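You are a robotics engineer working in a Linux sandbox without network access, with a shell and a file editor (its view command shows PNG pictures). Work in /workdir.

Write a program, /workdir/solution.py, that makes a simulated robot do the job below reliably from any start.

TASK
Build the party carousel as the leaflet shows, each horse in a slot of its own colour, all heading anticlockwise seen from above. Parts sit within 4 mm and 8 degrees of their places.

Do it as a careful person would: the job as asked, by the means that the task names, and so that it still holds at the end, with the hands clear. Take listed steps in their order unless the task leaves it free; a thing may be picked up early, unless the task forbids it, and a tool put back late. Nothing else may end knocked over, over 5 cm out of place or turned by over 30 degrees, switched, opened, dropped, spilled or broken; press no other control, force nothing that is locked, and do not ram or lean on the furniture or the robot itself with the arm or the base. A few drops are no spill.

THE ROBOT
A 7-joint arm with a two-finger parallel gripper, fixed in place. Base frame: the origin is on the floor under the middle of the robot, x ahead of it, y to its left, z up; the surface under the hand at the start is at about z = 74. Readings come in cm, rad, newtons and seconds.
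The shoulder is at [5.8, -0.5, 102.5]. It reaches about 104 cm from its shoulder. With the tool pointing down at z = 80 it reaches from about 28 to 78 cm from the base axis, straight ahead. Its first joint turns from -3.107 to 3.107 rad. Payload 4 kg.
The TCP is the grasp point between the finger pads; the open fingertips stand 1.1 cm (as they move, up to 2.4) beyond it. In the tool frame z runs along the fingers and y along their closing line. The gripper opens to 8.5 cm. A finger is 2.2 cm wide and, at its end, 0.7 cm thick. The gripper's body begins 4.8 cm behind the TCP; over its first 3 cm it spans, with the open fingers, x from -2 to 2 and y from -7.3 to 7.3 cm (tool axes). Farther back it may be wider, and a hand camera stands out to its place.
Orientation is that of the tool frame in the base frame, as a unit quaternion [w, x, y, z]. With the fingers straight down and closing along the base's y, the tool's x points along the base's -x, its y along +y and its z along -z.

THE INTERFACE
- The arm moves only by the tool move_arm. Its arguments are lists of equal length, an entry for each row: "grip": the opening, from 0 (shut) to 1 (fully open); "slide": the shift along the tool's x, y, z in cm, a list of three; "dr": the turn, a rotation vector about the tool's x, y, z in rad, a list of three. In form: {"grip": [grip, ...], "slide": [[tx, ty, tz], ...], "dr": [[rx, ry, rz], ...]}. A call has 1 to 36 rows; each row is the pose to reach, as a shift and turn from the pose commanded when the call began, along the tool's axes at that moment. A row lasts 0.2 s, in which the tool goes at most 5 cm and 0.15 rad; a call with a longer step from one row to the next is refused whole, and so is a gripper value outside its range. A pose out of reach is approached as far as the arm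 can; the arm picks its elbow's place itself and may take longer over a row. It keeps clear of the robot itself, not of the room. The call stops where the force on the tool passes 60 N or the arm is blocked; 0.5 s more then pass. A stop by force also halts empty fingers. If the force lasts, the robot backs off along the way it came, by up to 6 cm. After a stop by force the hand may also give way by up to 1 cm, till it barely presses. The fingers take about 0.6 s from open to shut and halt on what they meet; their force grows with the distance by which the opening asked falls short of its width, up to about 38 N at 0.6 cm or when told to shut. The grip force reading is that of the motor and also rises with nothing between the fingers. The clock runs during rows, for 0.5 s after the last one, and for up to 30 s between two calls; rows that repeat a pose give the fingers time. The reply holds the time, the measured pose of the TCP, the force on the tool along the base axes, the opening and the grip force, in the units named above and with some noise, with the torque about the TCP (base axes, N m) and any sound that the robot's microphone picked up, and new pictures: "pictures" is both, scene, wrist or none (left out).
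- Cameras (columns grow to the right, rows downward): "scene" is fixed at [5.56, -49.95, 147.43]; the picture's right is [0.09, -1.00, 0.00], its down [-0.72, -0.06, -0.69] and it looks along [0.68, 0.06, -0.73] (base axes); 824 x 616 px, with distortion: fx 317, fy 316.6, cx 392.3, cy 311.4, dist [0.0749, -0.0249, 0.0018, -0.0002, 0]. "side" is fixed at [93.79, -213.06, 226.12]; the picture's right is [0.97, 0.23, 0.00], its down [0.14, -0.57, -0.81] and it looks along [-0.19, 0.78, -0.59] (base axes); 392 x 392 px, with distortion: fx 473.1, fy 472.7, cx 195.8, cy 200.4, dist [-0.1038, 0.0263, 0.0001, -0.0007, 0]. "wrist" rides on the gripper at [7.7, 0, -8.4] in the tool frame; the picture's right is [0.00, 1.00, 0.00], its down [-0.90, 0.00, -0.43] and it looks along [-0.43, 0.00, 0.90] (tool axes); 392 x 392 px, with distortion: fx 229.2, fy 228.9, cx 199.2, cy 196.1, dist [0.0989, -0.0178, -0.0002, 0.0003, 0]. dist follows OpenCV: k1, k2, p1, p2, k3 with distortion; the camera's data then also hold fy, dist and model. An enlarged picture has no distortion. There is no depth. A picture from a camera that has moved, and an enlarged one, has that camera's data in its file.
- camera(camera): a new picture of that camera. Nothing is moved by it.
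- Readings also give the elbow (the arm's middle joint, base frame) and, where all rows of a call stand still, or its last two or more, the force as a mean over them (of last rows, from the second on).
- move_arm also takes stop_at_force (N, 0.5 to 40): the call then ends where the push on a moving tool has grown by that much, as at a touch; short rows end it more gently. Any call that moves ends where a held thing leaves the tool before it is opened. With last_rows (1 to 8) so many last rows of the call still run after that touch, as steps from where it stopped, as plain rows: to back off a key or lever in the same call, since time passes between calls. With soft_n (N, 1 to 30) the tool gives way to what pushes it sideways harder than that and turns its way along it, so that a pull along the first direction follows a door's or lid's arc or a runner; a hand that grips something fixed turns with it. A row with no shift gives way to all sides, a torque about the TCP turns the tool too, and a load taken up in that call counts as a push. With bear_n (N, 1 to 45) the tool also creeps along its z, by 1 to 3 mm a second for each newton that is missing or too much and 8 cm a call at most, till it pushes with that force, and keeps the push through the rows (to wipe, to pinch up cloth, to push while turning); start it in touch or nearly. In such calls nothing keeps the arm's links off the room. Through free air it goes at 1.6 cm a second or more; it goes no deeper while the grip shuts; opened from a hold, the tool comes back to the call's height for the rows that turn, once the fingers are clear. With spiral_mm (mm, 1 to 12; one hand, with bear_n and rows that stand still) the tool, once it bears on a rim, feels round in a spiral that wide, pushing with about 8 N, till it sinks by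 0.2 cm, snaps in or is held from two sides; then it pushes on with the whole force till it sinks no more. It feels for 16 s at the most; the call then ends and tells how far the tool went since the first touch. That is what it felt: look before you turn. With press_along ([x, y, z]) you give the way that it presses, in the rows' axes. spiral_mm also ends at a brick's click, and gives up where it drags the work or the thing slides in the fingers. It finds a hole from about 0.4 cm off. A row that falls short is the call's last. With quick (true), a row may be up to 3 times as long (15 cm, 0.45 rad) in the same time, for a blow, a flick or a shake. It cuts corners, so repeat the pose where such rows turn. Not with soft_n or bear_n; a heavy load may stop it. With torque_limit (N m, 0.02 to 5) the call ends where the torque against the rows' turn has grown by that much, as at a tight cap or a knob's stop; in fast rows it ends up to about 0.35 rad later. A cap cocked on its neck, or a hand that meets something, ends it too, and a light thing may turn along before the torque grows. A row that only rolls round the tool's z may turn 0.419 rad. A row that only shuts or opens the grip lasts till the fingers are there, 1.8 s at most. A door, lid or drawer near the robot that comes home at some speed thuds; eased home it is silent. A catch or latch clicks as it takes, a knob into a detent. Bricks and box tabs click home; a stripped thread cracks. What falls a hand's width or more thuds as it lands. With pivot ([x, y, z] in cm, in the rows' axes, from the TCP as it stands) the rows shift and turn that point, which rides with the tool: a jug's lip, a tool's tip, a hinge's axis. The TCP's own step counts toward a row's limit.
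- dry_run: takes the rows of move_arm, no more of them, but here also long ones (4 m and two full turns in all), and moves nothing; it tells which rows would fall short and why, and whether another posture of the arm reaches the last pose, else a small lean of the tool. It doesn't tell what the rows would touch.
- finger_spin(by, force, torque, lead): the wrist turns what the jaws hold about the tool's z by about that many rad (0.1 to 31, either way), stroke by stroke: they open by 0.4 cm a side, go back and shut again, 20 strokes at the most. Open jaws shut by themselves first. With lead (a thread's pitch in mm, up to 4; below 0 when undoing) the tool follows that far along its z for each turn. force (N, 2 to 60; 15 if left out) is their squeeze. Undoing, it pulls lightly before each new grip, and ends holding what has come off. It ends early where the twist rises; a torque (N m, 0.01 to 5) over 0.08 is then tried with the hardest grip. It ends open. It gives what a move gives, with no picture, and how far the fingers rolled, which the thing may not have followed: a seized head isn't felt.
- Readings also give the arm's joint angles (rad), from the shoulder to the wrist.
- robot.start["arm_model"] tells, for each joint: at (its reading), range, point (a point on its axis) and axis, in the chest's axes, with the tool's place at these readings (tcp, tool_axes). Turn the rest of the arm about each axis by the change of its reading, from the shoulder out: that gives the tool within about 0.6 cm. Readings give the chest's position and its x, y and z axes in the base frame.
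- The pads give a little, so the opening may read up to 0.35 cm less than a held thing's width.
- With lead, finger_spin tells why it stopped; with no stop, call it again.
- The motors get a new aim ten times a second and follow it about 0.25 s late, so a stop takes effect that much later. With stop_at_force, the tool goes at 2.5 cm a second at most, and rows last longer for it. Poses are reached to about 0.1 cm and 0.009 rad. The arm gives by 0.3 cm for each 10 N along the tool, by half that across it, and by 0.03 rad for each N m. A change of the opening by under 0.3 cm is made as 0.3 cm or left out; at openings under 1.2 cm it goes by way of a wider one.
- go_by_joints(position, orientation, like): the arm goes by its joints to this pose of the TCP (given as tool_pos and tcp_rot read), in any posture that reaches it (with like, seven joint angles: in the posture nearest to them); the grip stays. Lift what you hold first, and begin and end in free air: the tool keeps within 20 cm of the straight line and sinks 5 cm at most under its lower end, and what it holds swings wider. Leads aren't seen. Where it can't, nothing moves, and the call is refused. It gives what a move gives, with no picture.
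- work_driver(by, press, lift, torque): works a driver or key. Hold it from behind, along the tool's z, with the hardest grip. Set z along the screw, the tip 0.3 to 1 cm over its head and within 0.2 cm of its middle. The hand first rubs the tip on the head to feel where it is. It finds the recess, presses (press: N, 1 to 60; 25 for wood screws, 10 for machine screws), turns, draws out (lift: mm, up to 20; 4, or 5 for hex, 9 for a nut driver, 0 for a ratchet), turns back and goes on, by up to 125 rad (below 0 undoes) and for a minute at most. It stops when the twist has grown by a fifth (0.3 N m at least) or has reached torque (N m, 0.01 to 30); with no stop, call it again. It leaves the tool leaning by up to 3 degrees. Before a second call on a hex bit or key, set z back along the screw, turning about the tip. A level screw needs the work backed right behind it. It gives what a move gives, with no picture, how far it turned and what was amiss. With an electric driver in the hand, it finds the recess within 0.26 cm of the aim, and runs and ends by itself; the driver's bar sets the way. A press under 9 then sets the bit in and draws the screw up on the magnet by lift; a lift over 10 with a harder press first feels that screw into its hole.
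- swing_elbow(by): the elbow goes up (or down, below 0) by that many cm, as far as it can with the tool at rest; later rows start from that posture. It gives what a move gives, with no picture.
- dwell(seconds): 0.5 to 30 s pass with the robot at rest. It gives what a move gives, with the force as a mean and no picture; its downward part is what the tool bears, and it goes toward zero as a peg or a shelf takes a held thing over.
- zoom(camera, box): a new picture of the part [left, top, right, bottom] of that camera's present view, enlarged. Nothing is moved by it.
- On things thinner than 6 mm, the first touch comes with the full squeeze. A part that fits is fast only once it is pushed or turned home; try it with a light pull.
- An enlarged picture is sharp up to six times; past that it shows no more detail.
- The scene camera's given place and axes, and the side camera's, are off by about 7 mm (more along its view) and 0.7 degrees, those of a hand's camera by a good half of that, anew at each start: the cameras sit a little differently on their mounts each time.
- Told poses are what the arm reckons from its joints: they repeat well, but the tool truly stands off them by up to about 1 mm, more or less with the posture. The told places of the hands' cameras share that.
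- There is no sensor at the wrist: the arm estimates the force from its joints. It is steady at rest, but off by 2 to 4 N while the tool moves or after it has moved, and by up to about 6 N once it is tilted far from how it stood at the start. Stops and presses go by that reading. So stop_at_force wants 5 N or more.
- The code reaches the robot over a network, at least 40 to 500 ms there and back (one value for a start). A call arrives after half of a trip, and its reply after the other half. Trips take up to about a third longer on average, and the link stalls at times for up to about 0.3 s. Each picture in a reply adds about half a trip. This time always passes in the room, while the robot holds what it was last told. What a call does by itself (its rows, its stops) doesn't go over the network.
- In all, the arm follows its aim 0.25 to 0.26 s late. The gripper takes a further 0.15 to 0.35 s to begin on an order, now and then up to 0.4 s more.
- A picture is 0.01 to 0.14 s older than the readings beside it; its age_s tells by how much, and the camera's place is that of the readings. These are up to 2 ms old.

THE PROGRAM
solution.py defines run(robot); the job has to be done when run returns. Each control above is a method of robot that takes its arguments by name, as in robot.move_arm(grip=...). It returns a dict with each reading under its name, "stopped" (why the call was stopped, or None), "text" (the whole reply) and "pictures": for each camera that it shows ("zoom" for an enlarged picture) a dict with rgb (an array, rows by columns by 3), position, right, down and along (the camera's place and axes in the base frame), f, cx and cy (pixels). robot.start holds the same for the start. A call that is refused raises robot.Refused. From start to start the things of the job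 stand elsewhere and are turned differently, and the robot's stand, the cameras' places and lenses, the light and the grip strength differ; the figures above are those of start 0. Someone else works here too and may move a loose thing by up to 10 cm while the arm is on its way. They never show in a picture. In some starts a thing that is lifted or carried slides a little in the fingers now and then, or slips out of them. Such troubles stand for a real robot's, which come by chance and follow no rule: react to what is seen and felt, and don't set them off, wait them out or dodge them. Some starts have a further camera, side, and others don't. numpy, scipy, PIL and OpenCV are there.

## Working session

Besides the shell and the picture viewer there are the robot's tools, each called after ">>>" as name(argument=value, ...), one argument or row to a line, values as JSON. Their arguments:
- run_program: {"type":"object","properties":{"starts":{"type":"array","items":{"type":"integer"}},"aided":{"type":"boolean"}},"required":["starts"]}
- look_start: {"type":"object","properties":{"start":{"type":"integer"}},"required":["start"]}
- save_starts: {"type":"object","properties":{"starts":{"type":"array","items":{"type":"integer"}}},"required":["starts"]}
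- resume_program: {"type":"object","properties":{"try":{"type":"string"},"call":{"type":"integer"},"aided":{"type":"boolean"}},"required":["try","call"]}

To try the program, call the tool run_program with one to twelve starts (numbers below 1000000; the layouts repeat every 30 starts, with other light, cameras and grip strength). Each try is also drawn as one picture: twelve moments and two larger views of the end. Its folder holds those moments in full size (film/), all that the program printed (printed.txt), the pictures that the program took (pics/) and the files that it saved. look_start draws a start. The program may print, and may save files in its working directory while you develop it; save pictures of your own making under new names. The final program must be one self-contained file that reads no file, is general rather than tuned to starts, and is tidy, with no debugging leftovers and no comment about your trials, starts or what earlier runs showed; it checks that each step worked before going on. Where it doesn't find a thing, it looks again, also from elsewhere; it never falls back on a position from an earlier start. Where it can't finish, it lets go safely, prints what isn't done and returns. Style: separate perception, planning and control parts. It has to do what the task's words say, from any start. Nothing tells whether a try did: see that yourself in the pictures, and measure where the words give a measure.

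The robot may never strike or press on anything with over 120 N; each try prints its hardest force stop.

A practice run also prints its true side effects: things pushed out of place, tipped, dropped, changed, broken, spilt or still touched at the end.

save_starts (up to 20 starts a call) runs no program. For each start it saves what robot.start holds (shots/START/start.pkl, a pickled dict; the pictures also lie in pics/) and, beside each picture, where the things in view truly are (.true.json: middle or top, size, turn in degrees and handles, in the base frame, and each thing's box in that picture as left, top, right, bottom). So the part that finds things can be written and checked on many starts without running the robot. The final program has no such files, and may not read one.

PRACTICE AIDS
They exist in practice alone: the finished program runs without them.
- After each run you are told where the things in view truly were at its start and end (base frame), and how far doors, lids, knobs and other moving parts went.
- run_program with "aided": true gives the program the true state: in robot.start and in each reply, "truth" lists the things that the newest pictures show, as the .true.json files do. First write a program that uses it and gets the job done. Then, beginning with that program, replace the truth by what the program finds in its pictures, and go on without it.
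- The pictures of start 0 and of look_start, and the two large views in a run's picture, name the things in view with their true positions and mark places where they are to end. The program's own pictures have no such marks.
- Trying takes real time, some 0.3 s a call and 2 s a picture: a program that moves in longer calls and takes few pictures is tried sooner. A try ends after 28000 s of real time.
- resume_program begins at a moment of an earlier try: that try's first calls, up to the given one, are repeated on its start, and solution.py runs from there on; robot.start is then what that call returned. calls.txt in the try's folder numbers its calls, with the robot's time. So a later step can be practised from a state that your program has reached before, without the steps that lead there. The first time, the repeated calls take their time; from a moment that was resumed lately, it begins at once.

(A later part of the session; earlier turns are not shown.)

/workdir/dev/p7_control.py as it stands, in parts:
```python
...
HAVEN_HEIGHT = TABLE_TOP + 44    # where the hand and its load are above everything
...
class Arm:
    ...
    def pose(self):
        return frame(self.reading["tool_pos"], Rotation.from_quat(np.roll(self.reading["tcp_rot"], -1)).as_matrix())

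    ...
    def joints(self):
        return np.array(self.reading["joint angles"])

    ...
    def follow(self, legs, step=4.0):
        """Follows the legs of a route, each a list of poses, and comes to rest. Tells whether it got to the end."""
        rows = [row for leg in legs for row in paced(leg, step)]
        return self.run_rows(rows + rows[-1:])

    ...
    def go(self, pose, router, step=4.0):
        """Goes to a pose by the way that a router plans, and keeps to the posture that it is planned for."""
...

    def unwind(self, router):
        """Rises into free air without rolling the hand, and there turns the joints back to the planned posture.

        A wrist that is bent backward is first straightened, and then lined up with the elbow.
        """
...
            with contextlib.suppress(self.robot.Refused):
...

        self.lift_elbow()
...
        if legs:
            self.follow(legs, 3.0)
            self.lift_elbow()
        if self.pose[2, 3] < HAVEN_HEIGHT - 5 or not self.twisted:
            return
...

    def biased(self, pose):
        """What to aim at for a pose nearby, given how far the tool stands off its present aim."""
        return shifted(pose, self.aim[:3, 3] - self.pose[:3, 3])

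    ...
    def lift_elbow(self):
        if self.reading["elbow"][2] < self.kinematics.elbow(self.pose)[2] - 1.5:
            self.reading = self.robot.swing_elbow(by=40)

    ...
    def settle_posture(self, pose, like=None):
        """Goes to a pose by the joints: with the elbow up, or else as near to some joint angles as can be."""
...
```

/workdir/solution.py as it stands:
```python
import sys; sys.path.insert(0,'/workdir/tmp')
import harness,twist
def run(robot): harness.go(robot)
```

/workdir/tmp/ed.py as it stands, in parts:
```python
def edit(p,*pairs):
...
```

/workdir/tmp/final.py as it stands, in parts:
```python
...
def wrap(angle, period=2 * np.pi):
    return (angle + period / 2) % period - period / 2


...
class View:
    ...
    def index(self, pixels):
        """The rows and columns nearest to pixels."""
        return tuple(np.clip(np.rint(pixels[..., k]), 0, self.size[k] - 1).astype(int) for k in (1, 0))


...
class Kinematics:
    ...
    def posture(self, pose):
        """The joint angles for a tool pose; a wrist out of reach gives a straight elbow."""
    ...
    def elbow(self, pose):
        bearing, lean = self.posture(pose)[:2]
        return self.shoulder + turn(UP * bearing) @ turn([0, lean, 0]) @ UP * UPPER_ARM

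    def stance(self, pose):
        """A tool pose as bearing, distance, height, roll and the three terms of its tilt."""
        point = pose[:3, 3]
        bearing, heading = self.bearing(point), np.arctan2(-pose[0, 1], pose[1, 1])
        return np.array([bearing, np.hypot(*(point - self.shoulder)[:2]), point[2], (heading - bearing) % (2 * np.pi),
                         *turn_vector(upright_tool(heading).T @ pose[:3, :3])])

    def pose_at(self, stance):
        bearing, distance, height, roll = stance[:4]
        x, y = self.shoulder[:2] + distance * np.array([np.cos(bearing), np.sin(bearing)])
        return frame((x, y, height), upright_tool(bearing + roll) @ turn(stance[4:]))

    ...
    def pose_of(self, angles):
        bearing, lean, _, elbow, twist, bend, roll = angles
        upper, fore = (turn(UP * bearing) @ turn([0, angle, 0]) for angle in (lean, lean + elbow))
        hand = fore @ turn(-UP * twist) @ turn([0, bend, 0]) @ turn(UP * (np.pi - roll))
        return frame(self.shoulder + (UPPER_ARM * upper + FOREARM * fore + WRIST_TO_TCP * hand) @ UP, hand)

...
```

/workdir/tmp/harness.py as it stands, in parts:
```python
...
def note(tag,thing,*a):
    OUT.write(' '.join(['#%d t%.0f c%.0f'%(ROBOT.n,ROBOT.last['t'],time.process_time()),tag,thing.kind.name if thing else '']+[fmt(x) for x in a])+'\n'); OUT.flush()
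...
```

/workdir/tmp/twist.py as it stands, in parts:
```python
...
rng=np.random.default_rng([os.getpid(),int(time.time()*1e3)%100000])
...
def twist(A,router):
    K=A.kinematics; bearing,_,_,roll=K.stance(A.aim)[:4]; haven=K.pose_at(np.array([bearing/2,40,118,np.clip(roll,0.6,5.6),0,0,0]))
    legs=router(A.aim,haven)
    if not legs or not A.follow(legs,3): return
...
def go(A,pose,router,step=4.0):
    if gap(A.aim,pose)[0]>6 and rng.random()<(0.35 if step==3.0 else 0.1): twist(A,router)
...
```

```bash
cd /workdir && cp tmp/fallback_036.py solution.py; for r in runs/050*; do echo $r; grep "unw\|PRINT\|twist\|EXC" $r/notes.txt | sed 's/  */ /g' | cut -c1-150; done
```

```text
runs/050_start27
#30 t96 c20 twist refused [ 0.23 0.15 0. 1.7 2.2 -0.5 1.58]
#31 t102 c20 unwind held [ 0.16 0.15 -0.08 1.7 -0.03 -0.29 -2.47] [ 1.07 0.25 1.21 1.73 -0.89 0.44 -3.05] True 5s
#36 t108 c20 unwind held [ 1.13 0.75 1.88 1.7 -1.49 1.1 -3.06] [ 1.12 0.77 1.9 1.7 -1.51 1.15 -3.05] True 3s
#38 t111 c20 PRINT Setback: the arm did not get where it was sent.
#52 t201 c22 unwind free [-0.41 0.69 -0.64 0.75 -2.86 -1.93 -0.73] [-0.07 0.15 -0.01 1.4 0. 0.9 2.46] False 26s
#129 t404 c76 twist refused [ 0.58 0.15 0. 1.7 2.2 -0.5 -2.62]
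#132 t414 c76 unwind held [ 0.56 0.15 -0.01 1.7 0.01 -0.3 -0.42] [ 0.23 0.15 -0.07 1.4 0.03 0.9 -0.01] False 10s
#179 t499 c79 twist refused [ 0.46 0.15 0. 1.7 2.2 -0.5 -2.38]
#182 t510 c80 unwind held [ 0.43 0.15 -0.03 1.7 0.01 -0.3 -0.19] [ 0.22 0.15 -0.01 1.4 0. 0.9 0. ] False 10s
#297 t751 c89 unwind free [ 0.7 0.36 0.36 1.19 3.06 -1.67 0.57] [ 0.19 0.15 -0.03 1.4 0. 0.9 -2.54] False 24s
#308 t783 c89 twist refused [ 0.63 0.15 0. 1.7 -2.2 -0.5 -0.11]
#309 t788 c90 unwind held [ 0.57 0.15 -0.07 1.7 -0.03 -0.3 -2.27] [ 1.28 0.26 1.22 1.73 -0.87 0.44 -3.07] True 5s
#314 t795 c90 unwind held [ 1.29 0.78 1.9 1.68 -1.51 1.15 -3.06] [ 1.29 0.78 1.9 1.68 -1.5 1.16 -3.05] True 3s
#316 t798 c90 PRINT Setback: the arm did not get where it was sent.
#319 t802 c90 unwind held [ 1.29 0.78 1.9 1.68 -1.5 1.16 -3.06] [ 1.26 0.79 1.97 1.64 -1.44 1.3 -3.06] True 4s
#324 t809 c90 unwind held [ 1.25 0.87 2.05 1.62 -1.49 1.45 -3.06] [ 1.22 0.89 2.09 1.59 -1.49 1.54 -3.06] True 4s
#329 t817 c90 unwind held [ 1.25 0.89 2.09 1.56 -1.46 1.56 -3.07] [ 1.01 0.68 1.9 1.21 -0.74 2.05 -3.06] True 5s
#334 t824 c90 unwind held [ 1.02 0.69 1.91 1.22 -0.74 2.05 -3.06] [ 0.93 0.68 1.91 1.22 -0.74 2.05 -3.06] True 4s
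#336 t826 c90 PRINT Setback: the jar could not be set down.
#337 t828 c90 twist refused [0.05 0.15 0. 1.4 0. 0.9 2.45]
#340 t831 c90 unwind held [ 0.88 0.68 1.91 1.22 -0.74 2.05 -3.06] [ 0.86 0.68 1.9 1.22 -0.74 2.04 -3.07] True 4s
#345 t838 c90 unwind held [ 0.89 0.69 1.91 1.22 -0.74 2.04 -3.07] [ 0.86 0.68 1.9 1.22 -0.73 2.04 -3.06] True 4s
#348 t841 c90 twist refused [0.02 0.15 0. 1.4 0. 0.9 2.46]
#351 t845 c90 unwind held [ 0.86 0.68 1.9 1.22 -0.73 2.04 -3.06] [ 0.85 0.68 1.9 1.22 -0.73 2.04 -3.06] True 4s
#356 t851 c90 unwind held [ 0.89 0.68 1.89 1.21 -0.75 2.05 -3.07] [ 0.87 0.68 1.89 1.22 -0.73 2.04 -3.07] True 4s
#358 t854 c90 PRINT Setback: the jar could not be set down.
#361 t857 c91 unwind held [ 0.92 0.68 1.89 1.21 -0.74 2.04 -3.07] [ 0.87 0.67 1.89 1.22 -0.73 2.04 -3.06] True 4s
#366 t864 c91 unwind held [ 0.89 0.68 1.89 1.21 -0.74 2.04 -3.07] [ 0.86 0.68 1.9 1.22 -0.74 2.05 -3.06] True 4s
#371 t870 c91 unwind held [ 0.91 0.69 1.9 1.21 -0.75 2.04 -3.06] [ 0.88 0.68 1.9 1.22 -0.74 2.04 -3.06] True 4s
#376 t876 c91 unwind held [ 0.9 0.68 1.9 1.22 -0.74 2.05 -3.06] [ 0.87 0.68 1.9 1.22 -0.73 2.05 -3.07] True 4s
#378 t879 c91 PRINT Setback: the jar could not be set down.
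#379 t881 c91 twist refused [0.03 0.15 0. 1.4 0. 0.9 2.46]
#382 t884 c91 unwind held [ 0.87 0.68 1.9 1.22 -0.73 2.04 -3.07] [ 0.85 0.68 1.9 1.22 -0.73 2.04 -3.06] True 4s
#387 t891 c91 unwind held [ 0.88 0.68 1.9 1.22 -0.73 2.04 -3.07] [ 0.85 0.67 1.89 1.22 -0.73 2.05 -3.07] True 4s
#392 t897 c91 unwind held [ 0.87 0.68 1.88 1.21 -0.74 2.05 -3.06] [ 0.85 0.68 1.91 1.22 -0.74 2.05 -3.06] True 3s
#397 t904 c91 unwind held [ 0.9 0.69 1.9 1.21 -0.75 2.05 -3.06] [ 0.87 0.68 1.91 1.22 -0.74 2.05 -3.06] True 4s
#399 t908 c91 PRINT Setback: the jar could not be set down.
#402 t912 c91 unwind held [ 0.89 0.69 1.91 1.22 -0.75 2.05 -3.06] [ 0.86 0.68 1.9 1.22 -0.74 2.05 -3.06] True 4s
#407 t919 c91 unwind held [ 0.88 0.69 1.9 1.21 -0.74 2.05 -3.06] [ 0.86 0.68 1.9 1.22 -0.74 2.05 -3.06] True 3s
#412 t925 c91 unwind held [ 0.91 0.69 1.9 1.21 -0.75 2.04 -3.06] [ 0.87 0.68 1.9 1.22 -0.73 2.05 -3.06] True 4s
#418 t948 c91 unwind held [ 0.89 0.68 1.89 1.21 -0.74 2.05 -3.06] [ 0.03 0.15 -0. 1.4 -0. 0.91 2.46] False 20s
#582 t1265 c117 PRINT The carousel is built.
runs/050_start29
#73 t161 c26 twist refused [ 0.27 0.15 0. 1.7 2.2 -0.5 -2.69]
#76 t172 c26 unwind held [ 0.26 0.15 -0.01 1.7 0. -0.3 -0.49] [ 0.11 0.15 -0.02 1.4 0. 0.9 0.01] False 11s
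#169 t343 c33 twist refused [ 0.12 0.15 0. 1.7 -2.2 -0.5 2.01]
#172 t354 c34 unwind held [ 0.11 0.15 -0.01 1.7 -0.01 -0.3 -0.19] [ 0.04 0.15 -0.02 1.4 0. 0.9 0. ] False 11s
#198 t408 c35 twist refused [-0.46 0.15 0. 1.7 2.2 -0.5 2.06]
#199 t414 c36 unwind held [-0.47 0.15 -0.01 1.7 0.02 -0.29 -2.05] [ 0.72 0.26 1.21 1.73 -0.88 0.44 -3.06] True 6s
#204 t422 c36 unwind held [ 0.76 0.76 1.9 1.7 -1.49 1.14 -3.06] [ 0.76 0.78 1.95 1.69 -1.46 1.22 -3.05] True 4s
#206 t424 c36 PRINT Setback: the arm did not get where it was sent.
#210 t430 c36 unwind held [ 0.71 0.85 2.02 1.68 -1.53 1.34 -3.06] [ 0.73 0.82 2. 1.67 -1.49 1.32 -3.06] True 4s
#215 t435 c36 unwind held [ 0.72 0.83 2.01 1.67 -1.49 1.34 -3.06] [ 0.71 0.85 2.04 1.66 -1.5 1.38 -3.06] True 3s
#220 t444 c36 unwind held [ 0.71 0.85 2.04 1.66 -1.49 1.38 -3.06] [ 0.71 0.68 1.9 1.22 -0.74 2.05 -3.06] True 6s
#225 t451 c36 unwind held [ 0.7 0.68 1.91 1.22 -0.74 2.05 -3.06] [ 0.77 0.69 1.91 1.22 -0.74 2.05 -3.06] True 4s
#241 t533 c36 unwind free [ 0.09 0.73 -0.03 0.57 3.06 -2.05 -0.28] [ 0.01 0.15 -0.08 1.4 0.01 0.9 2.45] False 19s
#264 t614 c50 unwind free [-0.3 0.17 -0.12 1.47 -3.04 -1.22 2.82] [-0.14 0.14 -0.02 1.41 0.01 0.89 -0.24] False 19s
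#281 t670 c69 twist refused [-0.04 0.15 0. 1.7 2.2 -0.5 0.24]
#282 t675 c69 unwind held [ 0.02 0.15 0.07 1.7 0.03 -0.3 2.4 ] [-0.83 0.29 -1.04 1.68 0.85 0.41 3.03] True 4s
#287 t682 c69 unwind held [-0.97 0.77 -1.77 1.64 1.49 1.07 3.06] [-0.92 0.87 -1.9 1.62 1.57 1.26 3.06] True 4s
#289 t685 c69 PRINT Setback: the arm did not get where it was sent.
#293 t690 c69 unwind held [-0.91 0.89 -1.93 1.61 1.58 1.31 3.06] [-0.9 0.91 -1.96 1.6 1.58 1.36 3.05] True 4s
#298 t698 c69 unwind held [-0.93 0.9 -1.95 1.57 1.54 1.39 3.07] [-0.76 0.74 -1.84 1.16 0.83 2.05 3.05] True 6s
#303 t705 c70 unwind held [-0.86 0.75 -1.81 1.11 0.87 2.05 3.05] [-0.82 0.71 -1.8 1.15 0.79 2.03 3.05] True 4s
#308 t712 c70 unwind held [-0.93 0.74 -1.74 1.06 0.84 2.05 3.06] [-0.88 0.68 -1.75 1.15 0.75 2. 3.05] True 4s
#318 t756 c70 unwind free [-1.17 0.96 -1.63 1.57 0.96 1.62 2.85] [-0.25 0.15 -0.05 1.4 0.02 0.9 -2.54] False 24s
#353 t861 c101 twist refused [-0.17 0.15 0. 1.7 2.2 -0.5 1.58]
#354 t866 c102 unwind held [-0.19 0.15 -0.01 1.7 -0.01 -0.29 -2.49] [ 0.87 0.26 1.22 1.73 -0.88 0.44 -3.06] True 5s
#359 t874 c102 unwind held [ 0.88 0.79 1.93 1.7 -1.51 1.18 -3.05] [ 0.89 0.78 1.93 1.7 -1.5 1.17 -3.05] True 4s
#361 t876 c102 PRINT Setback: the arm did not get where it was sent.
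#365 t880 c102 unwind held [ 0.89 0.79 1.94 1.7 -1.5 1.2 -3.06] [ 0.87 0.81 1.97 1.68 -1.5 1.25 -3.07] True 3s
#370 t886 c102 unwind held [ 0.87 0.81 1.97 1.68 -1.49 1.25 -3.06] [ 0.85 0.82 2. 1.67 -1.5 1.3 -3.06] True 3s
#375 t893 c102 unwind held [ 0.85 0.82 2. 1.67 -1.49 1.31 -3.06] [ 0.83 0.83 2.03 1.64 -1.46 1.39 -3.06] True 4s
#380 t901 c102 unwind held [ 0.81 0.84 2.04 1.62 -1.45 1.42 -3.06] [ 0.77 0.68 1.91 1.23 -0.74 2.05 -3.06] True 5s
#390 t947 c102 unwind free [ 0.79 1.01 1.72 1.9 -1. 1.51 -2.78] [-0.05 0.15 0. 1.4 0. 0.9 2.46] False 24s
#443 t1086 c139 twist refused [ 0.34 0.15 0. 1.7 2.2 -0.5 -1.04]
#446 t1098 c139 unwind held [ 0.33 0.15 -0.01 1.7 0. -0.29 1.15] [ 0.15 0.15 -0.02 1.4 0.01 0.9 -0.04] False 12s
#496 t1194 c144 twist refused [ 0.17 0.15 0. 1.7 2.2 -0.5 -0.96]
#499 t1206 c144 unwind held [ 0.2 0.15 0.05 1.7 0.04 -0.3 1.19] [ 0.09 0.15 0. 1.39 -0. 0.91 -0.07] False 12s
#526 t1260 c146 twist refused [ 0.16 0.15 0. 1.7 2.2 -0.5 -0.16]
#527 t1266 c147 unwind held [ 0.19 0.15 0.05 1.7 0.05 -0.3 1.99] [-0.72 0.29 -1.03 1.67 0.86 0.42 3.03] True 6s
#532 t1274 c147 unwind held [-0.86 0.82 -1.81 1.63 1.55 1.15 3.06] [-0.85 0.84 -1.84 1.62 1.57 1.19 3.06] True 3s
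#534 t1276 c147 PRINT Setback: the arm did not get where it was sent.
#537 t1280 c147 unwind held [-0.85 0.84 -1.84 1.62 1.57 1.19 3.06] [-0.84 0.85 -1.86 1.63 1.58 1.22 3.05] True 3s
#542 t1285 c147 unwind held [-0.85 0.86 -1.87 1.61 1.58 1.24 3.07] [-0.84 0.88 -1.9 1.61 1.58 1.28 3.06] True 3s
#547 t1292 c147 unwind held [-0.84 0.88 -1.91 1.6 1.58 1.3 3.06] [-0.82 0.9 -1.96 1.58 1.56 1.39 3.06] True 4s
#552 t1300 c147 unwind held [-0.82 0.92 -1.98 1.58 1.57 1.42 3.06] [-0.72 0.74 -1.85 1.16 0.82 2.05 3.06] True 5s
#563 t1349 c147 unwind free [-0.81 1.16 -1.56 1.92 1.2 1.42 2.72] [-0.02 0.15 -0. 1.41 -0.01 0.9 -2.45] False 24s
#585 t1431 c153 unwind free [-0.43 0.62 -0.58 0.83 -2.87 -1.82 -0.71] [-0.08 0.15 0.01 1.4 0. 0.9 2.46] False 24s
#629 t1529 c164 twist refused [-0.39 0.15 0. 1.7 2.2 -0.5 -2.46]
#632 t1540 c164 unwind held [-0.38 0.15 0.02 1.7 -0.01 -0.3 -0.26] [-0.2 0.15 -0. 1.4 -0.01 0.9 0.01] False 10s
#637 t1560 c164 twist refused [-0.55 0.15 0. 1.7 -2.2 -0.5 -2.06]
#638 t1565 c165 unwind held [-0.51 0.15 0.06 1.7 0.04 -0.3 1.98] [-1.08 0.29 -1.03 1.67 0.84 0.41 3.04] True 6s
#643 t1574 c165 unwind held [-1.18 1.06 -2.11 1.59 1.58 1.32 3.06] [-0.87 0.72 -1.81 1.15 0.8 2.04 3.04] True 5s
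#645 t1577 c165 PRINT Setback: the arm did not get where it was sent.
#648 t1581 c165 unwind held [-0.87 0.74 -1.84 1.16 0.82 2.05 3.06] [-0.79 0.74 -1.85 1.16 0.82 2.05 3.06] True 4s
#653 t1587 c165 unwind held [-0.81 0.74 -1.84 1.16 0.84 2.05 3.06] [-0.76 0.74 -1.84 1.15 0.82 2.05 3.06] True 4s
#658 t1593 c165 unwind held [-0.78 0.74 -1.83 1.16 0.83 2.05 3.06] [-0.76 0.73 -1.84 1.16 0.81 2.05 3.06] True 4s
#663 t1600 c165 unwind held [-0.77 0.74 -1.83 1.16 0.83 2.04 3.06] [-0.75 0.73 -1.83 1.16 0.81 2.05 3.06] True 4s
#674 t1649 c165 unwind free [-0.83 1.13 -1.57 1.9 1.16 1.44 2.71] [-0.07 0.15 -0.05 1.39 0.01 0.91 -2.48] False 24s
#689 t1703 c165 unwind free [ 0.85 0.48 1.27 1.29 2.67 -1.63 -2.92] [ 0.04 0.15 -0. 1.4 -0.01 0.9 -0.19] False 23s
#720 t1781 c177 twist refused [-0.56 0.15 0. 1.7 -2.2 -0.5 -2.09]
#721 t1787 c177 unwind held [-0.58 0.15 -0.03 1.7 -0.01 -0.3 2.01] [-1.11 0.3 -1.08 1.67 0.88 0.43 3.01] True 6s
#726 t1794 c177 unwind held [-1.2 0.8 -1.8 1.63 1.5 1.12 3.07] [-1.17 0.87 -1.89 1.62 1.58 1.25 3.05] True 3s
#728 t1797 c177 PRINT Setback: the arm did not get where it was sent.
#731 t1800 c177 unwind held [-1.17 0.87 -1.89 1.62 1.58 1.25 3.06] [-1.16 0.89 -1.92 1.61 1.58 1.3 3.06] True 4s
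#736 t1807 c177 unwind held [-1.17 0.88 -1.92 1.61 1.56 1.31 3.05] [-1.15 0.92 -1.97 1.59 1.58 1.39 3.06] True 3s
#741 t1813 c177 unwind held [-1.14 0.93 -1.99 1.58 1.59 1.42 3.06] [-1.13 0.93 -2. 1.58 1.58 1.45 3.06] True 4s
#746 t1821 c177 unwind held [-1.12 0.95 -2.02 1.58 1.6 1.48 3.06] [-0.87 0.74 -1.85 1.16 0.82 2.05 3.06] True 6s
#757 t1871 c178 unwind free [-0.95 1.15 -1.57 1.92 1.17 1.42 2.72] [-0.07 0.15 0.01 1.4 -0.01 0.9 -2.46] False 24s
#781 t1946 c183 unwind free [ 0.24 0.32 0.26 1.28 2.83 -1.48 -1.88] [ 0.07 0.15 -0.04 1.4 0.01 0.9 1.03] False 19s
#800 t2025 c227 PRINT Setback: the post first had to be put where it can be taken.
#825 t2105 c231 unwind free [-0.84 0.37 -0.4 1.23 -2.89 -1.3 2.73] [-0.3 0.15 0.02 1.41 -0.01 0.9 -0.23] False 20s
#838 t2171 c236 unwind free [ 0.04 0.5 0.48 1.01 3.06 -1.69 1.52] [-0.16 0.15 -0.01 1.4 0. 0.9 -1.71] False 24s
#876 t2255 c240 twist refused [ 0.06 0.15 0. 1.7 2.2 -0.5 -1.6 ]
#879 t2266 c240 unwind held [ 0.06 0.15 0.01 1.7 0.02 -0.3 0.59] [ 0.04 0.15 0.02 1.4 -0.01 0.9 -0.01] False 11s
#918 t2340 c247 PRINT The carousel is built.
runs/050_start3
#116 t219 c25 twist refused [ 0.15 0.15 0. 1.7 2.2 -0.5 -2.55]
#119 t229 c25 unwind held [ 0.19 0.15 0.06 1.7 0.05 -0.29 -0.41] [ 0.06 0.15 -0.01 1.4 0. 0.9 0.01] False 10s
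#164 t310 c29 twist refused [ 0.18 0.15 0. 1.7 2.2 -0.5 -2.62]
#167 t320 c29 unwind held [ 0.17 0.15 -0.01 1.7 0.01 -0.3 -0.43] [ 0.12 0.15 0.03 1.41 -0.01 0.89 0.02] False 10s
#192 t370 c31 twist refused [-0.46 0.15 0. 1.7 -2.2 -0.5 -0.23]
#193 t374 c31 unwind held [-0.48 0.15 -0.01 1.7 0. -0.31 -2.44] [ 0.72 0.25 1.2 1.73 -0.89 0.43 -3.06] True 5s
#198 t381 c32 unwind held [ 0.74 0.8 1.94 1.7 -1.51 1.2 -3.06] [ 0.74 0.81 1.98 1.68 -1.48 1.28 -3.07] True 3s
#200 t385 c32 PRINT Setback: the arm did not get where it was sent.
#203 t388 c32 unwind held [ 0.77 0.74 1.93 1.7 -1.44 1.2 -3.06] [ 0.7 0.86 2.09 1.65 -1.48 1.48 -3.07] True 3s
#208 t393 c32 unwind held [ 0.7 0.87 2.1 1.65 -1.49 1.5 -3.06] [ 0.63 0.93 2.2 1.59 -1.5 1.71 -3.06] True 3s
#213 t399 c32 unwind held [ 0.64 0.93 2.19 1.58 -1.49 1.72 -3.06] [ 0.72 0.72 1.97 1.24 -0.81 2.05 -3.06] True 4s
#218 t404 c32 unwind held [ 0.73 0.72 1.97 1.23 -0.82 2.05 -3.06] [ 0.76 0.71 1.95 1.23 -0.79 2.05 -3.06] True 3s
#228 t446 c32 unwind free [ 0.85 0.99 1.8 1.85 -0.98 1.58 -2.82] [ 0.02 0.15 0.05 1.4 -0.01 0.9 2.44] False 22s
#269 t560 c70 twist refused [ 0.02 0.15 0. 1.7 -2.2 -0.5 2.8 ]
#272 t570 c70 unwind held [ 0. 0.15 -0.01 1.7 0. -0.3 0.86] [-0.06 0.15 -0.07 1.4 0.02 0.9 -0.04] False 10s
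#335 t682 c77 twist refused [-0.06 0.15 0. 1.7 2.2 -0.5 -0.24]
#336 t687 c77 unwind held [ 0.01 0.15 0.09 1.7 0.04 -0.3 1.91] [-0.84 0.29 -1.04 1.68 0.85 0.41 3.03] True 5s
#341 t693 c77 unwind held [-0.97 0.79 -1.78 1.62 1.51 1.09 3.06] [-0.92 0.88 -1.9 1.61 1.59 1.26 3.06] True 3s
#343 t695 c77 PRINT Setback: the arm did not get where it was sent.
#346 t698 c77 unwind held [-0.93 0.87 -1.89 1.61 1.58 1.25 3.06] [-0.92 0.88 -1.91 1.6 1.57 1.29 3.06] True 3s
#351 t703 c78 unwind held [-0.89 0.87 -1.9 1.59 1.55 1.31 3.05] [-0.85 0.93 -1.99 1.55 1.57 1.46 3.06] True 3s
#354 t708 c78 twist refused [-0.01 0.15 0. 1.4 0. 0.9 -2.47]
#357 t711 c78 unwind held [-0.72 0.74 -1.84 1.16 0.82 2.05 3.06] [-0.72 0.74 -1.84 1.16 0.82 2.05 3.05] True 3s
#362 t716 c78 unwind held [-0.65 0.74 -1.81 1.13 0.84 2.04 3.07] [-0.69 0.73 -1.83 1.15 0.81 2.05 3.05] True 3s
#373 t764 c78 unwind free [-0.71 1.14 -1.54 1.88 1.16 1.42 2.72] [ 0.01 0.15 -0.02 1.4 -0. 0.9 -2.49] False 23s
#400 t821 c91 PRINT Setback: the jar has moved.
#403 t822 c92 PRINT Setback: the jar was not where it had been.
#432 t910 c104 unwind free [ 0.3 0.73 0.31 0.57 2.89 -2.05 -0.18] [ 0.11 0.15 -0.01 1.4 -0. 0.9 2.47] False 18s
#531 t1097 c115 unwind free [-0.01 0.25 0.23 1.36 2.84 -1.44 -1.93] [-0.01 0.15 -0. 1.41 0. 0.89 0.98] False 20s
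#556 t1141 c119 PRINT The carousel is built.
```

```bash
cd /workdir && cmp solution.py tmp/fallback_036.py && python3 - <<'E'
import sys; sys.path.insert(0,'tmp')
from ed import edit
edit('p7_control.py',
(('''    def unwind(self, router):''','''    def biased('''),'''    def unwind(self, router):
        """Rises into free air without rolling the hand, and there turns the joints back to the planned posture.

        A wrist that is bent backward is first straightened, and then lined up with the elbow.
        """
        def settle(elbow, bend, like=None):
            angles = np.array([bearing / 2, 0.15, 0, elbow, 0, bend, last_joint])
            with contextlib.suppress(self.robot.Refused):
                self.settle_posture(self.kinematics.pose_of(angles), angles if like is None else like)

        self.lift_elbow()
        bearing, _, height, roll = self.kinematics.stance(self.aim)[:4]
        haven = self.kinematics.pose_at(np.array([bearing / 2, 40, HAVEN_HEIGHT, roll, 0, 0, 0]))
        legs = height < HAVEN_HEIGHT - 5 and router(self.aim, haven)
        if legs:
            self.follow(legs, 3.0)
            self.lift_elbow()
        if self.pose[2, 3] < HAVEN_HEIGHT - 5 or not self.twisted:
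            return
        last_joint = np.clip(self.joints[6] + self.joints[4] * (self.joints[5] < 0), -2.5, 2.5)
        if self.joints[5] < 0:
            settle(1.7, 0.3, like=self.joints)
        if self.joints[5] < 0:
            settle(1.7, -0.3)
        settle(1.4, 0.9)

'''))
s=open('tmp/twist.py').read()
i=s.index("    b,*_,r=K.posture(haven)"); j=s.index("def go(")
s=s[:i]+'''    b,*_,r=K.posture(haven); side=rng.choice([-2.5,2.5]); r2=np.clip(wrap(r-side,2*np.pi),-2.7,2.7); up=np.array([b,.15,0,1.7,0,-.3,r])
    for q in (np.array([b,.15,0,1.4,0,.9,r]),up):
        try: A.settle_posture(K.pose_of(q),q)
        except A.robot.Refused: harness.note('twist refused',None,q); return
    def via(*Q): A.follow([[K.pose_of(x) for p,q in zip(Q,Q[1:]) for x in np.linspace(p,q,40)]],3)
    if rng.random()<0.3: via(up,[b,.2,0,2.1,0,-.25,r])
    else: via(up,[b,.15,0,1.7,0,-.8,r],[b,.2,0,1.5,side,-1.0,r2],[b,.25,0,1.42,side*1.15,-1.3,r2])
'''+s[j:]
open('tmp/twist.py','w').write(s)
E
cat > solution.py <<'E'
import sys; sys.path.insert(0,'/workdir/tmp')
import harness,twist
def run(robot): harness.go(robot)
E
python3 tmp/build.py tmp/final.py
```

```text
2423 lines; long: []
```

>>> run_program(
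  starts=[28,29],
  aided=true,
)

```text
start 28: the program ran to its end; ended at 874 s after 403 calls; force stops 0; side effects: none; picture: runs/051_start28/film.png
truly, at the start (base frame, cm): carousel base middle [46.2, 2.9, 75.8], turned -89.0 degrees; pink horse middle [46.3, 32.3, 79.6], turned -81.0 degrees; blue horse middle [38.5, 40.1, 79.6], turned -81.0 degrees; green horse middle [41.4, 22.4, 79.6], turned -81.0 degrees; pink horse middle [47.7, 23.4, 79.6], turned -81.0 degrees; blue horse middle [44.8, 41.2, 79.6], turned -81.0 degrees; green horse middle [40.0, 31.2, 79.6], turned -81.0 degrees; striped column middle [72.3, -8.0, 81.0], turned 143.0 degrees; carousel deck middle [46.7, -21.4, 74.9], turned -85.0 degrees; favour jar middle [48.7, 50.9, 76.1], turned 33.0 degrees; favour jar middle [54.9, 57.5, 76.1], turned 150.0 degrees; favour jar middle [54.2, 41.2, 76.1], turned -78.0 degrees; favour jar middle [41.3, 49.6, 76.1], turned -142.0 degrees; upper post middle [67.0, 0.2, 77.4], turned 177.0 degrees; striped canopy middle [59.7, 27.7, 76.2], turned -88.0 degrees; carousel flag middle [75.8, -15.8, 77.0], turned 34.0 degrees
truly, at the end (base frame, cm): carousel base middle [46.2, 2.9, 75.8], turned -89.0 degrees; pink horse middle [46.3, -4.5, 80.4], turned 1.0 degrees; blue horse middle [39.7, 6.6, 80.4], turned -119.0 degrees; green horse middle [39.6, -1.0, 80.4], turned -59.0 degrees; blue horse middle [52.6, -0.7, 80.4], turned 61.0 degrees; striped column middle [46.2, 2.9, 82.8], turned -180.0 degrees; carousel deck middle [46.2, 2.9, 86.8], turned -90.0 degrees; favour jar middle [41.6, 7.4, 88.4], turned 6.0 degrees; favour jar middle [50.8, -1.6, 88.4], turned 59.0 degrees; favour jar middle [41.7,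 -1.7, 88.4], turned -122.0 degrees; favour jar middle [50.7, 7.4, 88.4], turned 174.0 degrees; upper post middle [46.1, 2.9, 91.2], turned -90.0 degrees; striped canopy middle [46.1, 2.9, 94.2], turned -89.0 degrees; carousel flag middle [46.0, 3.7, 98.2], turned 90.0 degrees
Setback: the jar was not where it had been.
The carousel is built.

start 29: the program ran to its end; ended at 882 s after 410 calls; force stops 0; side effects: none; picture: runs/051_start29/film.png
truly, at the start (base frame, cm): carousel base middle [39.8, -19.5, 75.8], turned 87.0 degrees; pink horse middle [39.5, 7.1, 79.6], turned -87.0 degrees; blue horse middle [32.7, 15.8, 79.6], turned -87.0 degrees; green horse middle [33.5, -2.2, 79.6], turned -87.0 degrees; pink horse middle [39.9, -1.9, 79.6], turned -87.0 degrees; blue horse middle [39.0, 16.1, 79.6], turned -87.0 degrees; green horse middle [33.1, 6.8, 79.6], turned -87.0 degrees; striped column middle [59.2, -28.3, 81.0], turned 146.0 degrees; carousel deck middle [41.8, -46.0, 74.9], turned -93.0 degrees; favour jar middle [41.2, 28.4, 76.1], turned 99.0 degrees; favour jar middle [47.6, 24.3, 76.1], turned -143.0 degrees; favour jar middle [55.8, 17.5, 76.1], turned -69.0 degrees; favour jar middle [64.3, 18.9, 76.1], turned 39.0 degrees; upper post middle [63.6, -57.1, 77.4], turned 166.0 degrees; striped canopy middle [54.2, 5.2, 76.2], turned -94.0 degrees; carousel flag middle [65.9, -48.2, 77.0], turned 141.0 degrees
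truly, at the end (base frame, cm): carousel base middle [39.8, -19.5, 75.8], turned 87.0 degrees; pink horse middle [39.4, -26.9, 80.4], turned -3.0 degrees; blue horse middle [33.6, -15.4, 80.4], turned -123.0 degrees; green horse middle [33.1, -22.8, 80.4], turned -63.0 degrees; blue horse middle [46.0, -23.5, 80.4], turned 57.0 degrees; striped column middle [39.8, -19.5, 82.8], turned 178.0 degrees; carousel deck middle [39.8, -19.5, 86.8], turned -92.0 degrees; favour jar middle [35.4, -14.8, 88.4], turned 38.0 degrees; favour jar middle [44.1, -24.3, 88.4], turned -174.0 degrees; favour jar middle [35.0, -23.8, 88.4], turned -132.0 degrees; favour jar middle [44.5, -15.1, 88.4], turned -8.0 degrees; upper post middle [39.8, -19.4, 91.2], turned -92.0 degrees; striped canopy middle [39.7, -19.4, 94.2], turned -138.0 degrees; carousel flag middle [39.7, -18.5, 98.2], turned 89.0 degrees
The carousel is built.
```

```bash
cd /workdir && cp tmp/fallback_036.py solution.py; for r in runs/051*; do echo $r held-ok $(grep -c "unwind  held.*False" $r/notes.txt) free-ok $(grep -c "unwind  free.*False" $r/notes.txt) bad $(grep -c "unwind.*True" $r/notes.txt); grep "unwind.*True\|PRINT\|twist\|EXC" $r/notes.txt | sed 's/  */ /g' | cut -c1-140 | head -12; done
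```

```text
runs/051_start28 held-ok 3 free-ok 1 bad 2
#73 t174 c26 unwind held [ 0.39 0.2 -0.07 2.1 -0.06 -0.24 -0.67] [ 0.39 0.2 -0.07 2.1 -0.06 -0.24 -0.67] True 0s
#234 t524 c38 PRINT Setback: the jar was not where it had been.
#386 t846 c54 unwind held [-0.33 0.27 -0.28 1.41 -2.79 -1.32 -2.77] [-0.38 0.24 -0.33 1.17 -3.07 -1.75 -2.56] True 3s
#400 t874 c58 PRINT The carousel is built.
runs/051_start29 held-ok 4 free-ok 1 bad 1
#257 t540 c39 unwind held [ 0.23 0.2 -0.04 2.1 -0.03 -0.24 -1.53] [ 0.23 0.2 -0.04 2.1 -0.03 -0.24 -1.53] True 0s
#410 t882 c57 PRINT The carousel is built.
```

```bash
cd /workdir && ls dev tmp | head -120 && wc -l dev/*.py solution.py && cat tmp/build.py
```

```text
dev:
p0_head.py
p1_geometry.py
p2_shapes.py
p3_camera.py
p4_finding.py
p4b_strays.py
p5_arm.py
p6_planner.py
p7_control.py
p8_scout.py
p9_job.py

tmp:
__pycache__
a.png
b.png
base_lib.py
build.py
chk.py
col.py
d1.py
d17.py
d2.py
d22.py
d25.py
d29.py
d3.py
d4.py
d5.py
d6.py
d7.py
d8.py
dev_022
dev_036
dev_solution.py
dr.py
drops
e0.pkl
e1.pkl
e1.py
e2.py
e3.py
e9.py
ed.py
ev.py
ev2.py
ev2s.py
f1.py
f2.py
f3.py
f4.py
f5.py
fallback_016.py
fallback_027.py
fallback_033.py
fallback_036.py
final.py
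fk.py
fl1.py
fl2.py
flag_026_start132.pkl
flag_026_start133.pkl
flag_026_start135.pkl
flag_026_start136.pkl
flag_026_start137.pkl
flag_026_start138.pkl
flag_026_start139.pkl
flag_026_start141.pkl
flag_026_start143.pkl
flag_026_start145.pkl
flag_026_start147.pkl
flag_026_start149.pkl
g1.py
g2.py
g3.py
g4.py
g5.py
g6.py
g7.py
geo.py
harness.py
inject.py
j2.py
j3.py
j4.py
joints.pkl
joints.py
lay.py
lean.py
lib.py
m.py
m1.py
m2.py
mc.py
mc_flag.txt
mc_jar.txt
mont.py
n.py
noway_022_start110_0.pkl
noway_022_start110_1.pkl
noway_022_start112_0.pkl
noway_022_start112_1.pkl
nw.py
o1.txt
o2.txt
p1.py
p2.py
p3.py
probe.py
probe2.py
probe3.py
r1.py
replay.py
resume.py
rl.py
rp2.py
rp3.py
s1.py
s10.py
    17 dev/p0_head.py
   163 dev/p1_geometry.py
   191 dev/p2_shapes.py
   304 dev/p3_camera.py
   336 dev/p4_finding.py
   151 dev/p4b_strays.py
   118 dev/p5_arm.py
   364 dev/p6_planner.py
   184 dev/p7_control.py
   273 dev/p8_scout.py
   340 dev/p9_job.py
  2360 solution.py
  4801 total
"""joins the parts into one file, without the NOTE lines"""
import glob,re,sys
src=''.join(open(f).read() for f in sorted(glob.glob('/workdir/dev/p*.py')))
src=re.sub(r'^ *NOTE\(.*\n','',src,flags=re.M); src=re.sub(r'\n{4,}','\n\n\n',src)
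compile(src,'s','exec'); open(sys.argv[1] if len(sys.argv)>1 else '/workdir/solution.py','w').write(src)
print(len(src.split('\n')),'lines; long:',[i+1 for i,l in enumerate(src.split('\n')) if len(l)>120])
```

```bash
cd /workdir && cat dev/p7_control.py
```

```text
# =============================================================================
# Control
# =============================================================================

HAVEN_HEIGHT = TABLE_TOP + 44    # where the hand and its load are above everything


class Setback(Exception):
    """A step went wrong in a way that another attempt may put right."""


class Impasse(Exception):
    """A step can't be done, however often it is tried."""


class Arm:
    """Moves the tool and the fingers, and keeps the latest readings."""

    def __init__(self, robot):
        self.robot = robot
        self.reading = robot.start
        self.kinematics = Kinematics(robot.start)
        self.aim = self.pose
        self.grip = WIDEST

    @property
    def pose(self):
        return frame(self.reading["tool_pos"], Rotation.from_quat(np.roll(self.reading["tcp_rot"], -1)).as_matrix())

    @property
    def opening(self):
        return float(np.clip(self.reading["opening"], 0, WIDEST))

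    @property
    def force(self):
        return np.array(self.reading.get("mean force", self.reading["force"]))

    @property
    def joints(self):
        return np.array(self.reading["joint angles"])

    @property
    def twisted(self):
        """Whether the arm has slid into another posture than the one that ways are planned for."""
        return np.abs(self.joints - self.kinematics.posture(self.pose)).max() > 1.5

    def links(self):
        return self.kinematics.links(self.pose, self.opening, np.array(self.reading["elbow"]))

    def run_rows(self, poses, **options):
        """Goes through one pose a row. Tells whether it got to the end."""
        for first in range(0, len(poses), 36):
            batch = poses[first:first + 36]
            steps = [inverse(self.aim) @ pose for pose in batch]
            self.reading = self.robot.move_arm(grip=[self.grip / WIDEST] * len(steps),
                                               slide=[step[:3, 3].tolist() for step in steps],
                                               dr=[turn_vector(step[:3, :3]).tolist() for step in steps], **options)
            distance, angle = gap(self.pose, batch[-1])
            if self.reading["stopped"] or distance > 0.9 or angle > 0.06:
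                self.aim = self.pose
                return False
            self.aim = batch[-1]
        return True

    def follow(self, legs, step=4.0):
        """Follows the legs of a route, each a list of poses, and comes to rest. Tells whether it got to the end."""
        rows = [row for leg in legs for row in paced(leg, step)]
        return self.run_rows(rows + rows[-1:])

    def travel(self, legs, step=4.0):
        if not self.follow(legs, step):
            raise Setback("the arm did not get where it was sent")

    def move(self, pose, step=2.5):
        self.travel([[self.aim, pose]], step)

    def go(self, pose, router, step=4.0):
        """Goes to a pose by the way that a router plans, and keeps to the posture that it is planned for."""
        distance, angle = gap(self.aim, pose)
        for posture_matters in (distance > 3 or angle > 0.3, True):
            if posture_matters and self.twisted:
                self.unwind(router)
            legs = router(self.aim, pose)
            if legs is None:
                raise Setback("no clear way for the hand")
            arrived = self.follow(legs, step)
            if self.reading["stopped"]:
                break
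            self.lift_elbow()
            if arrived:
                return
        raise Setback("the arm did not get where it was sent")

    def unwind(self, router):
        """Rises into free air without rolling the hand, and there turns the joints back to the planned posture.

        A wrist that is bent backward is first straightened, and then lined up with the elbow.
        """
        def settle(elbow, bend, like=None):
            angles = np.array([bearing / 2, 0.15, 0, elbow, 0, bend, last_joint])
            with contextlib.suppress(self.robot.Refused):
                self.settle_posture(self.kinematics.pose_of(angles), angles if like is None else like)

        self.lift_elbow()
        bearing, _, height, roll = self.kinematics.stance(self.aim)[:4]
        haven = self.kinematics.pose_at(np.array([bearing / 2, 40, HAVEN_HEIGHT, roll, 0, 0, 0]))
        legs = height < HAVEN_HEIGHT - 5 and router(self.aim, haven)
        if legs:
            self.follow(legs, 3.0)
            self.lift_elbow()
        if self.pose[2, 3] < HAVEN_HEIGHT - 5 or not self.twisted:
            return
        last_joint = np.clip(self.joints[6] + self.joints[4] * (self.joints[5] < 0), -2.5, 2.5)
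        if self.joints[5] < 0:
            settle(1.7, 0.3, like=self.joints)
        if self.joints[5] < 0:
            settle(1.7, -0.3)
        settle(1.4, 0.9)

    def biased(self, pose):
        """What to aim at for a pose nearby, given how far the tool stands off its present aim."""
        return shifted(pose, self.aim[:3, 3] - self.pose[:3, 3])

    def steer(self, pose, tolerance, point=(0, 0, 0)):
        """Moves to a pose nearby and takes out, bit by bit, what error is left at a point of the tool frame."""
        aim = self.biased(pose)
        for _ in range(5):
            error = apply(pose, point) - apply(self.pose, point)
            if np.linalg.norm(error * [1, 1, 0.5]) < tolerance and gap(self.pose, pose)[1] < 0.015:
                break
            self.move(aim, 1.5)
            aim = shifted(self.aim, 0.6 * np.clip(apply(pose, point) - apply(self.pose, point), -0.5, 0.5))

    def lift_elbow(self):
        if self.reading["elbow"][2] < self.kinematics.elbow(self.pose)[2] - 1.5:
            self.reading = self.robot.swing_elbow(by=40)

    def feel(self, pose, step, force):
        """Moves straight to a pose unless it meets a push. Tells whether it got there."""
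        return self.run_rows(paced([self.aim, pose], step) + [pose] * 2, stop_at_force=force)

        self.grip = float(np.clip(opening, 0, WIDEST))
        self.run_rows([self.aim] * 3)

    def settle_posture(self, pose, like=None):
        """Goes to a pose by the joints: with the elbow up, or else as near to some joint angles as can be."""
        quaternion = np.roll(Rotation.from_matrix(pose[:3, :3]).as_quat(), 1)
        like = self.kinematics.posture(pose) if like is None else like
        self.reading = self.robot.go_by_joints(position=pose[:3, 3].tolist(), orientation=quaternion.tolist(),
                                               like=like.tolist())
        self.aim = self.pose


class Cameras:
    """Takes pictures and turns them into views."""

    def __init__(self, robot, arm):
        self.robot, self.arm = robot, arm
        self.mounts = {"scene": Mount([0.7, 0.7, 1.1, 0.013, 0.013, 0.013]),
                       "wrist": Mount([0.4, 0.4, 0.6, 0.008, 0.008, 0.008])}
        self.first = {name: self.view(name, robot.start["pictures"][name]) for name in self.mounts}
        self.first_tool = arm.pose

    def view(self, name, picture):
        return View(picture, self.mounts[name], self.arm.links())

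    def shoot(self, name):
        return self.view(name, self.robot.camera(camera=name)["pictures"][name])

    def close_up(self, name, point, radius):
        """A list with the enlarged view of a ball; empty where the camera doesn't face it."""
        lens = self.first[name]
        if name == "wrist":
            point = apply(self.first_tool @ inverse(self.arm.pose), point)
        pixel = lens.project(point)
        if not lens.shows(pixel, 0):
            return []
        half = np.clip(radius / lens.pixel_size(point) * lens.size / lens.size.min(), lens.size / 14, lens.size / 2 - 1)
        middle = np.clip(pixel, half, lens.size - half)
        box = [int(edge) for edge in (*(middle - half), *(middle + half))]
        return [self.view(name, self.robot.zoom(camera=name, box=box)["pictures"]["zoom"])]
```

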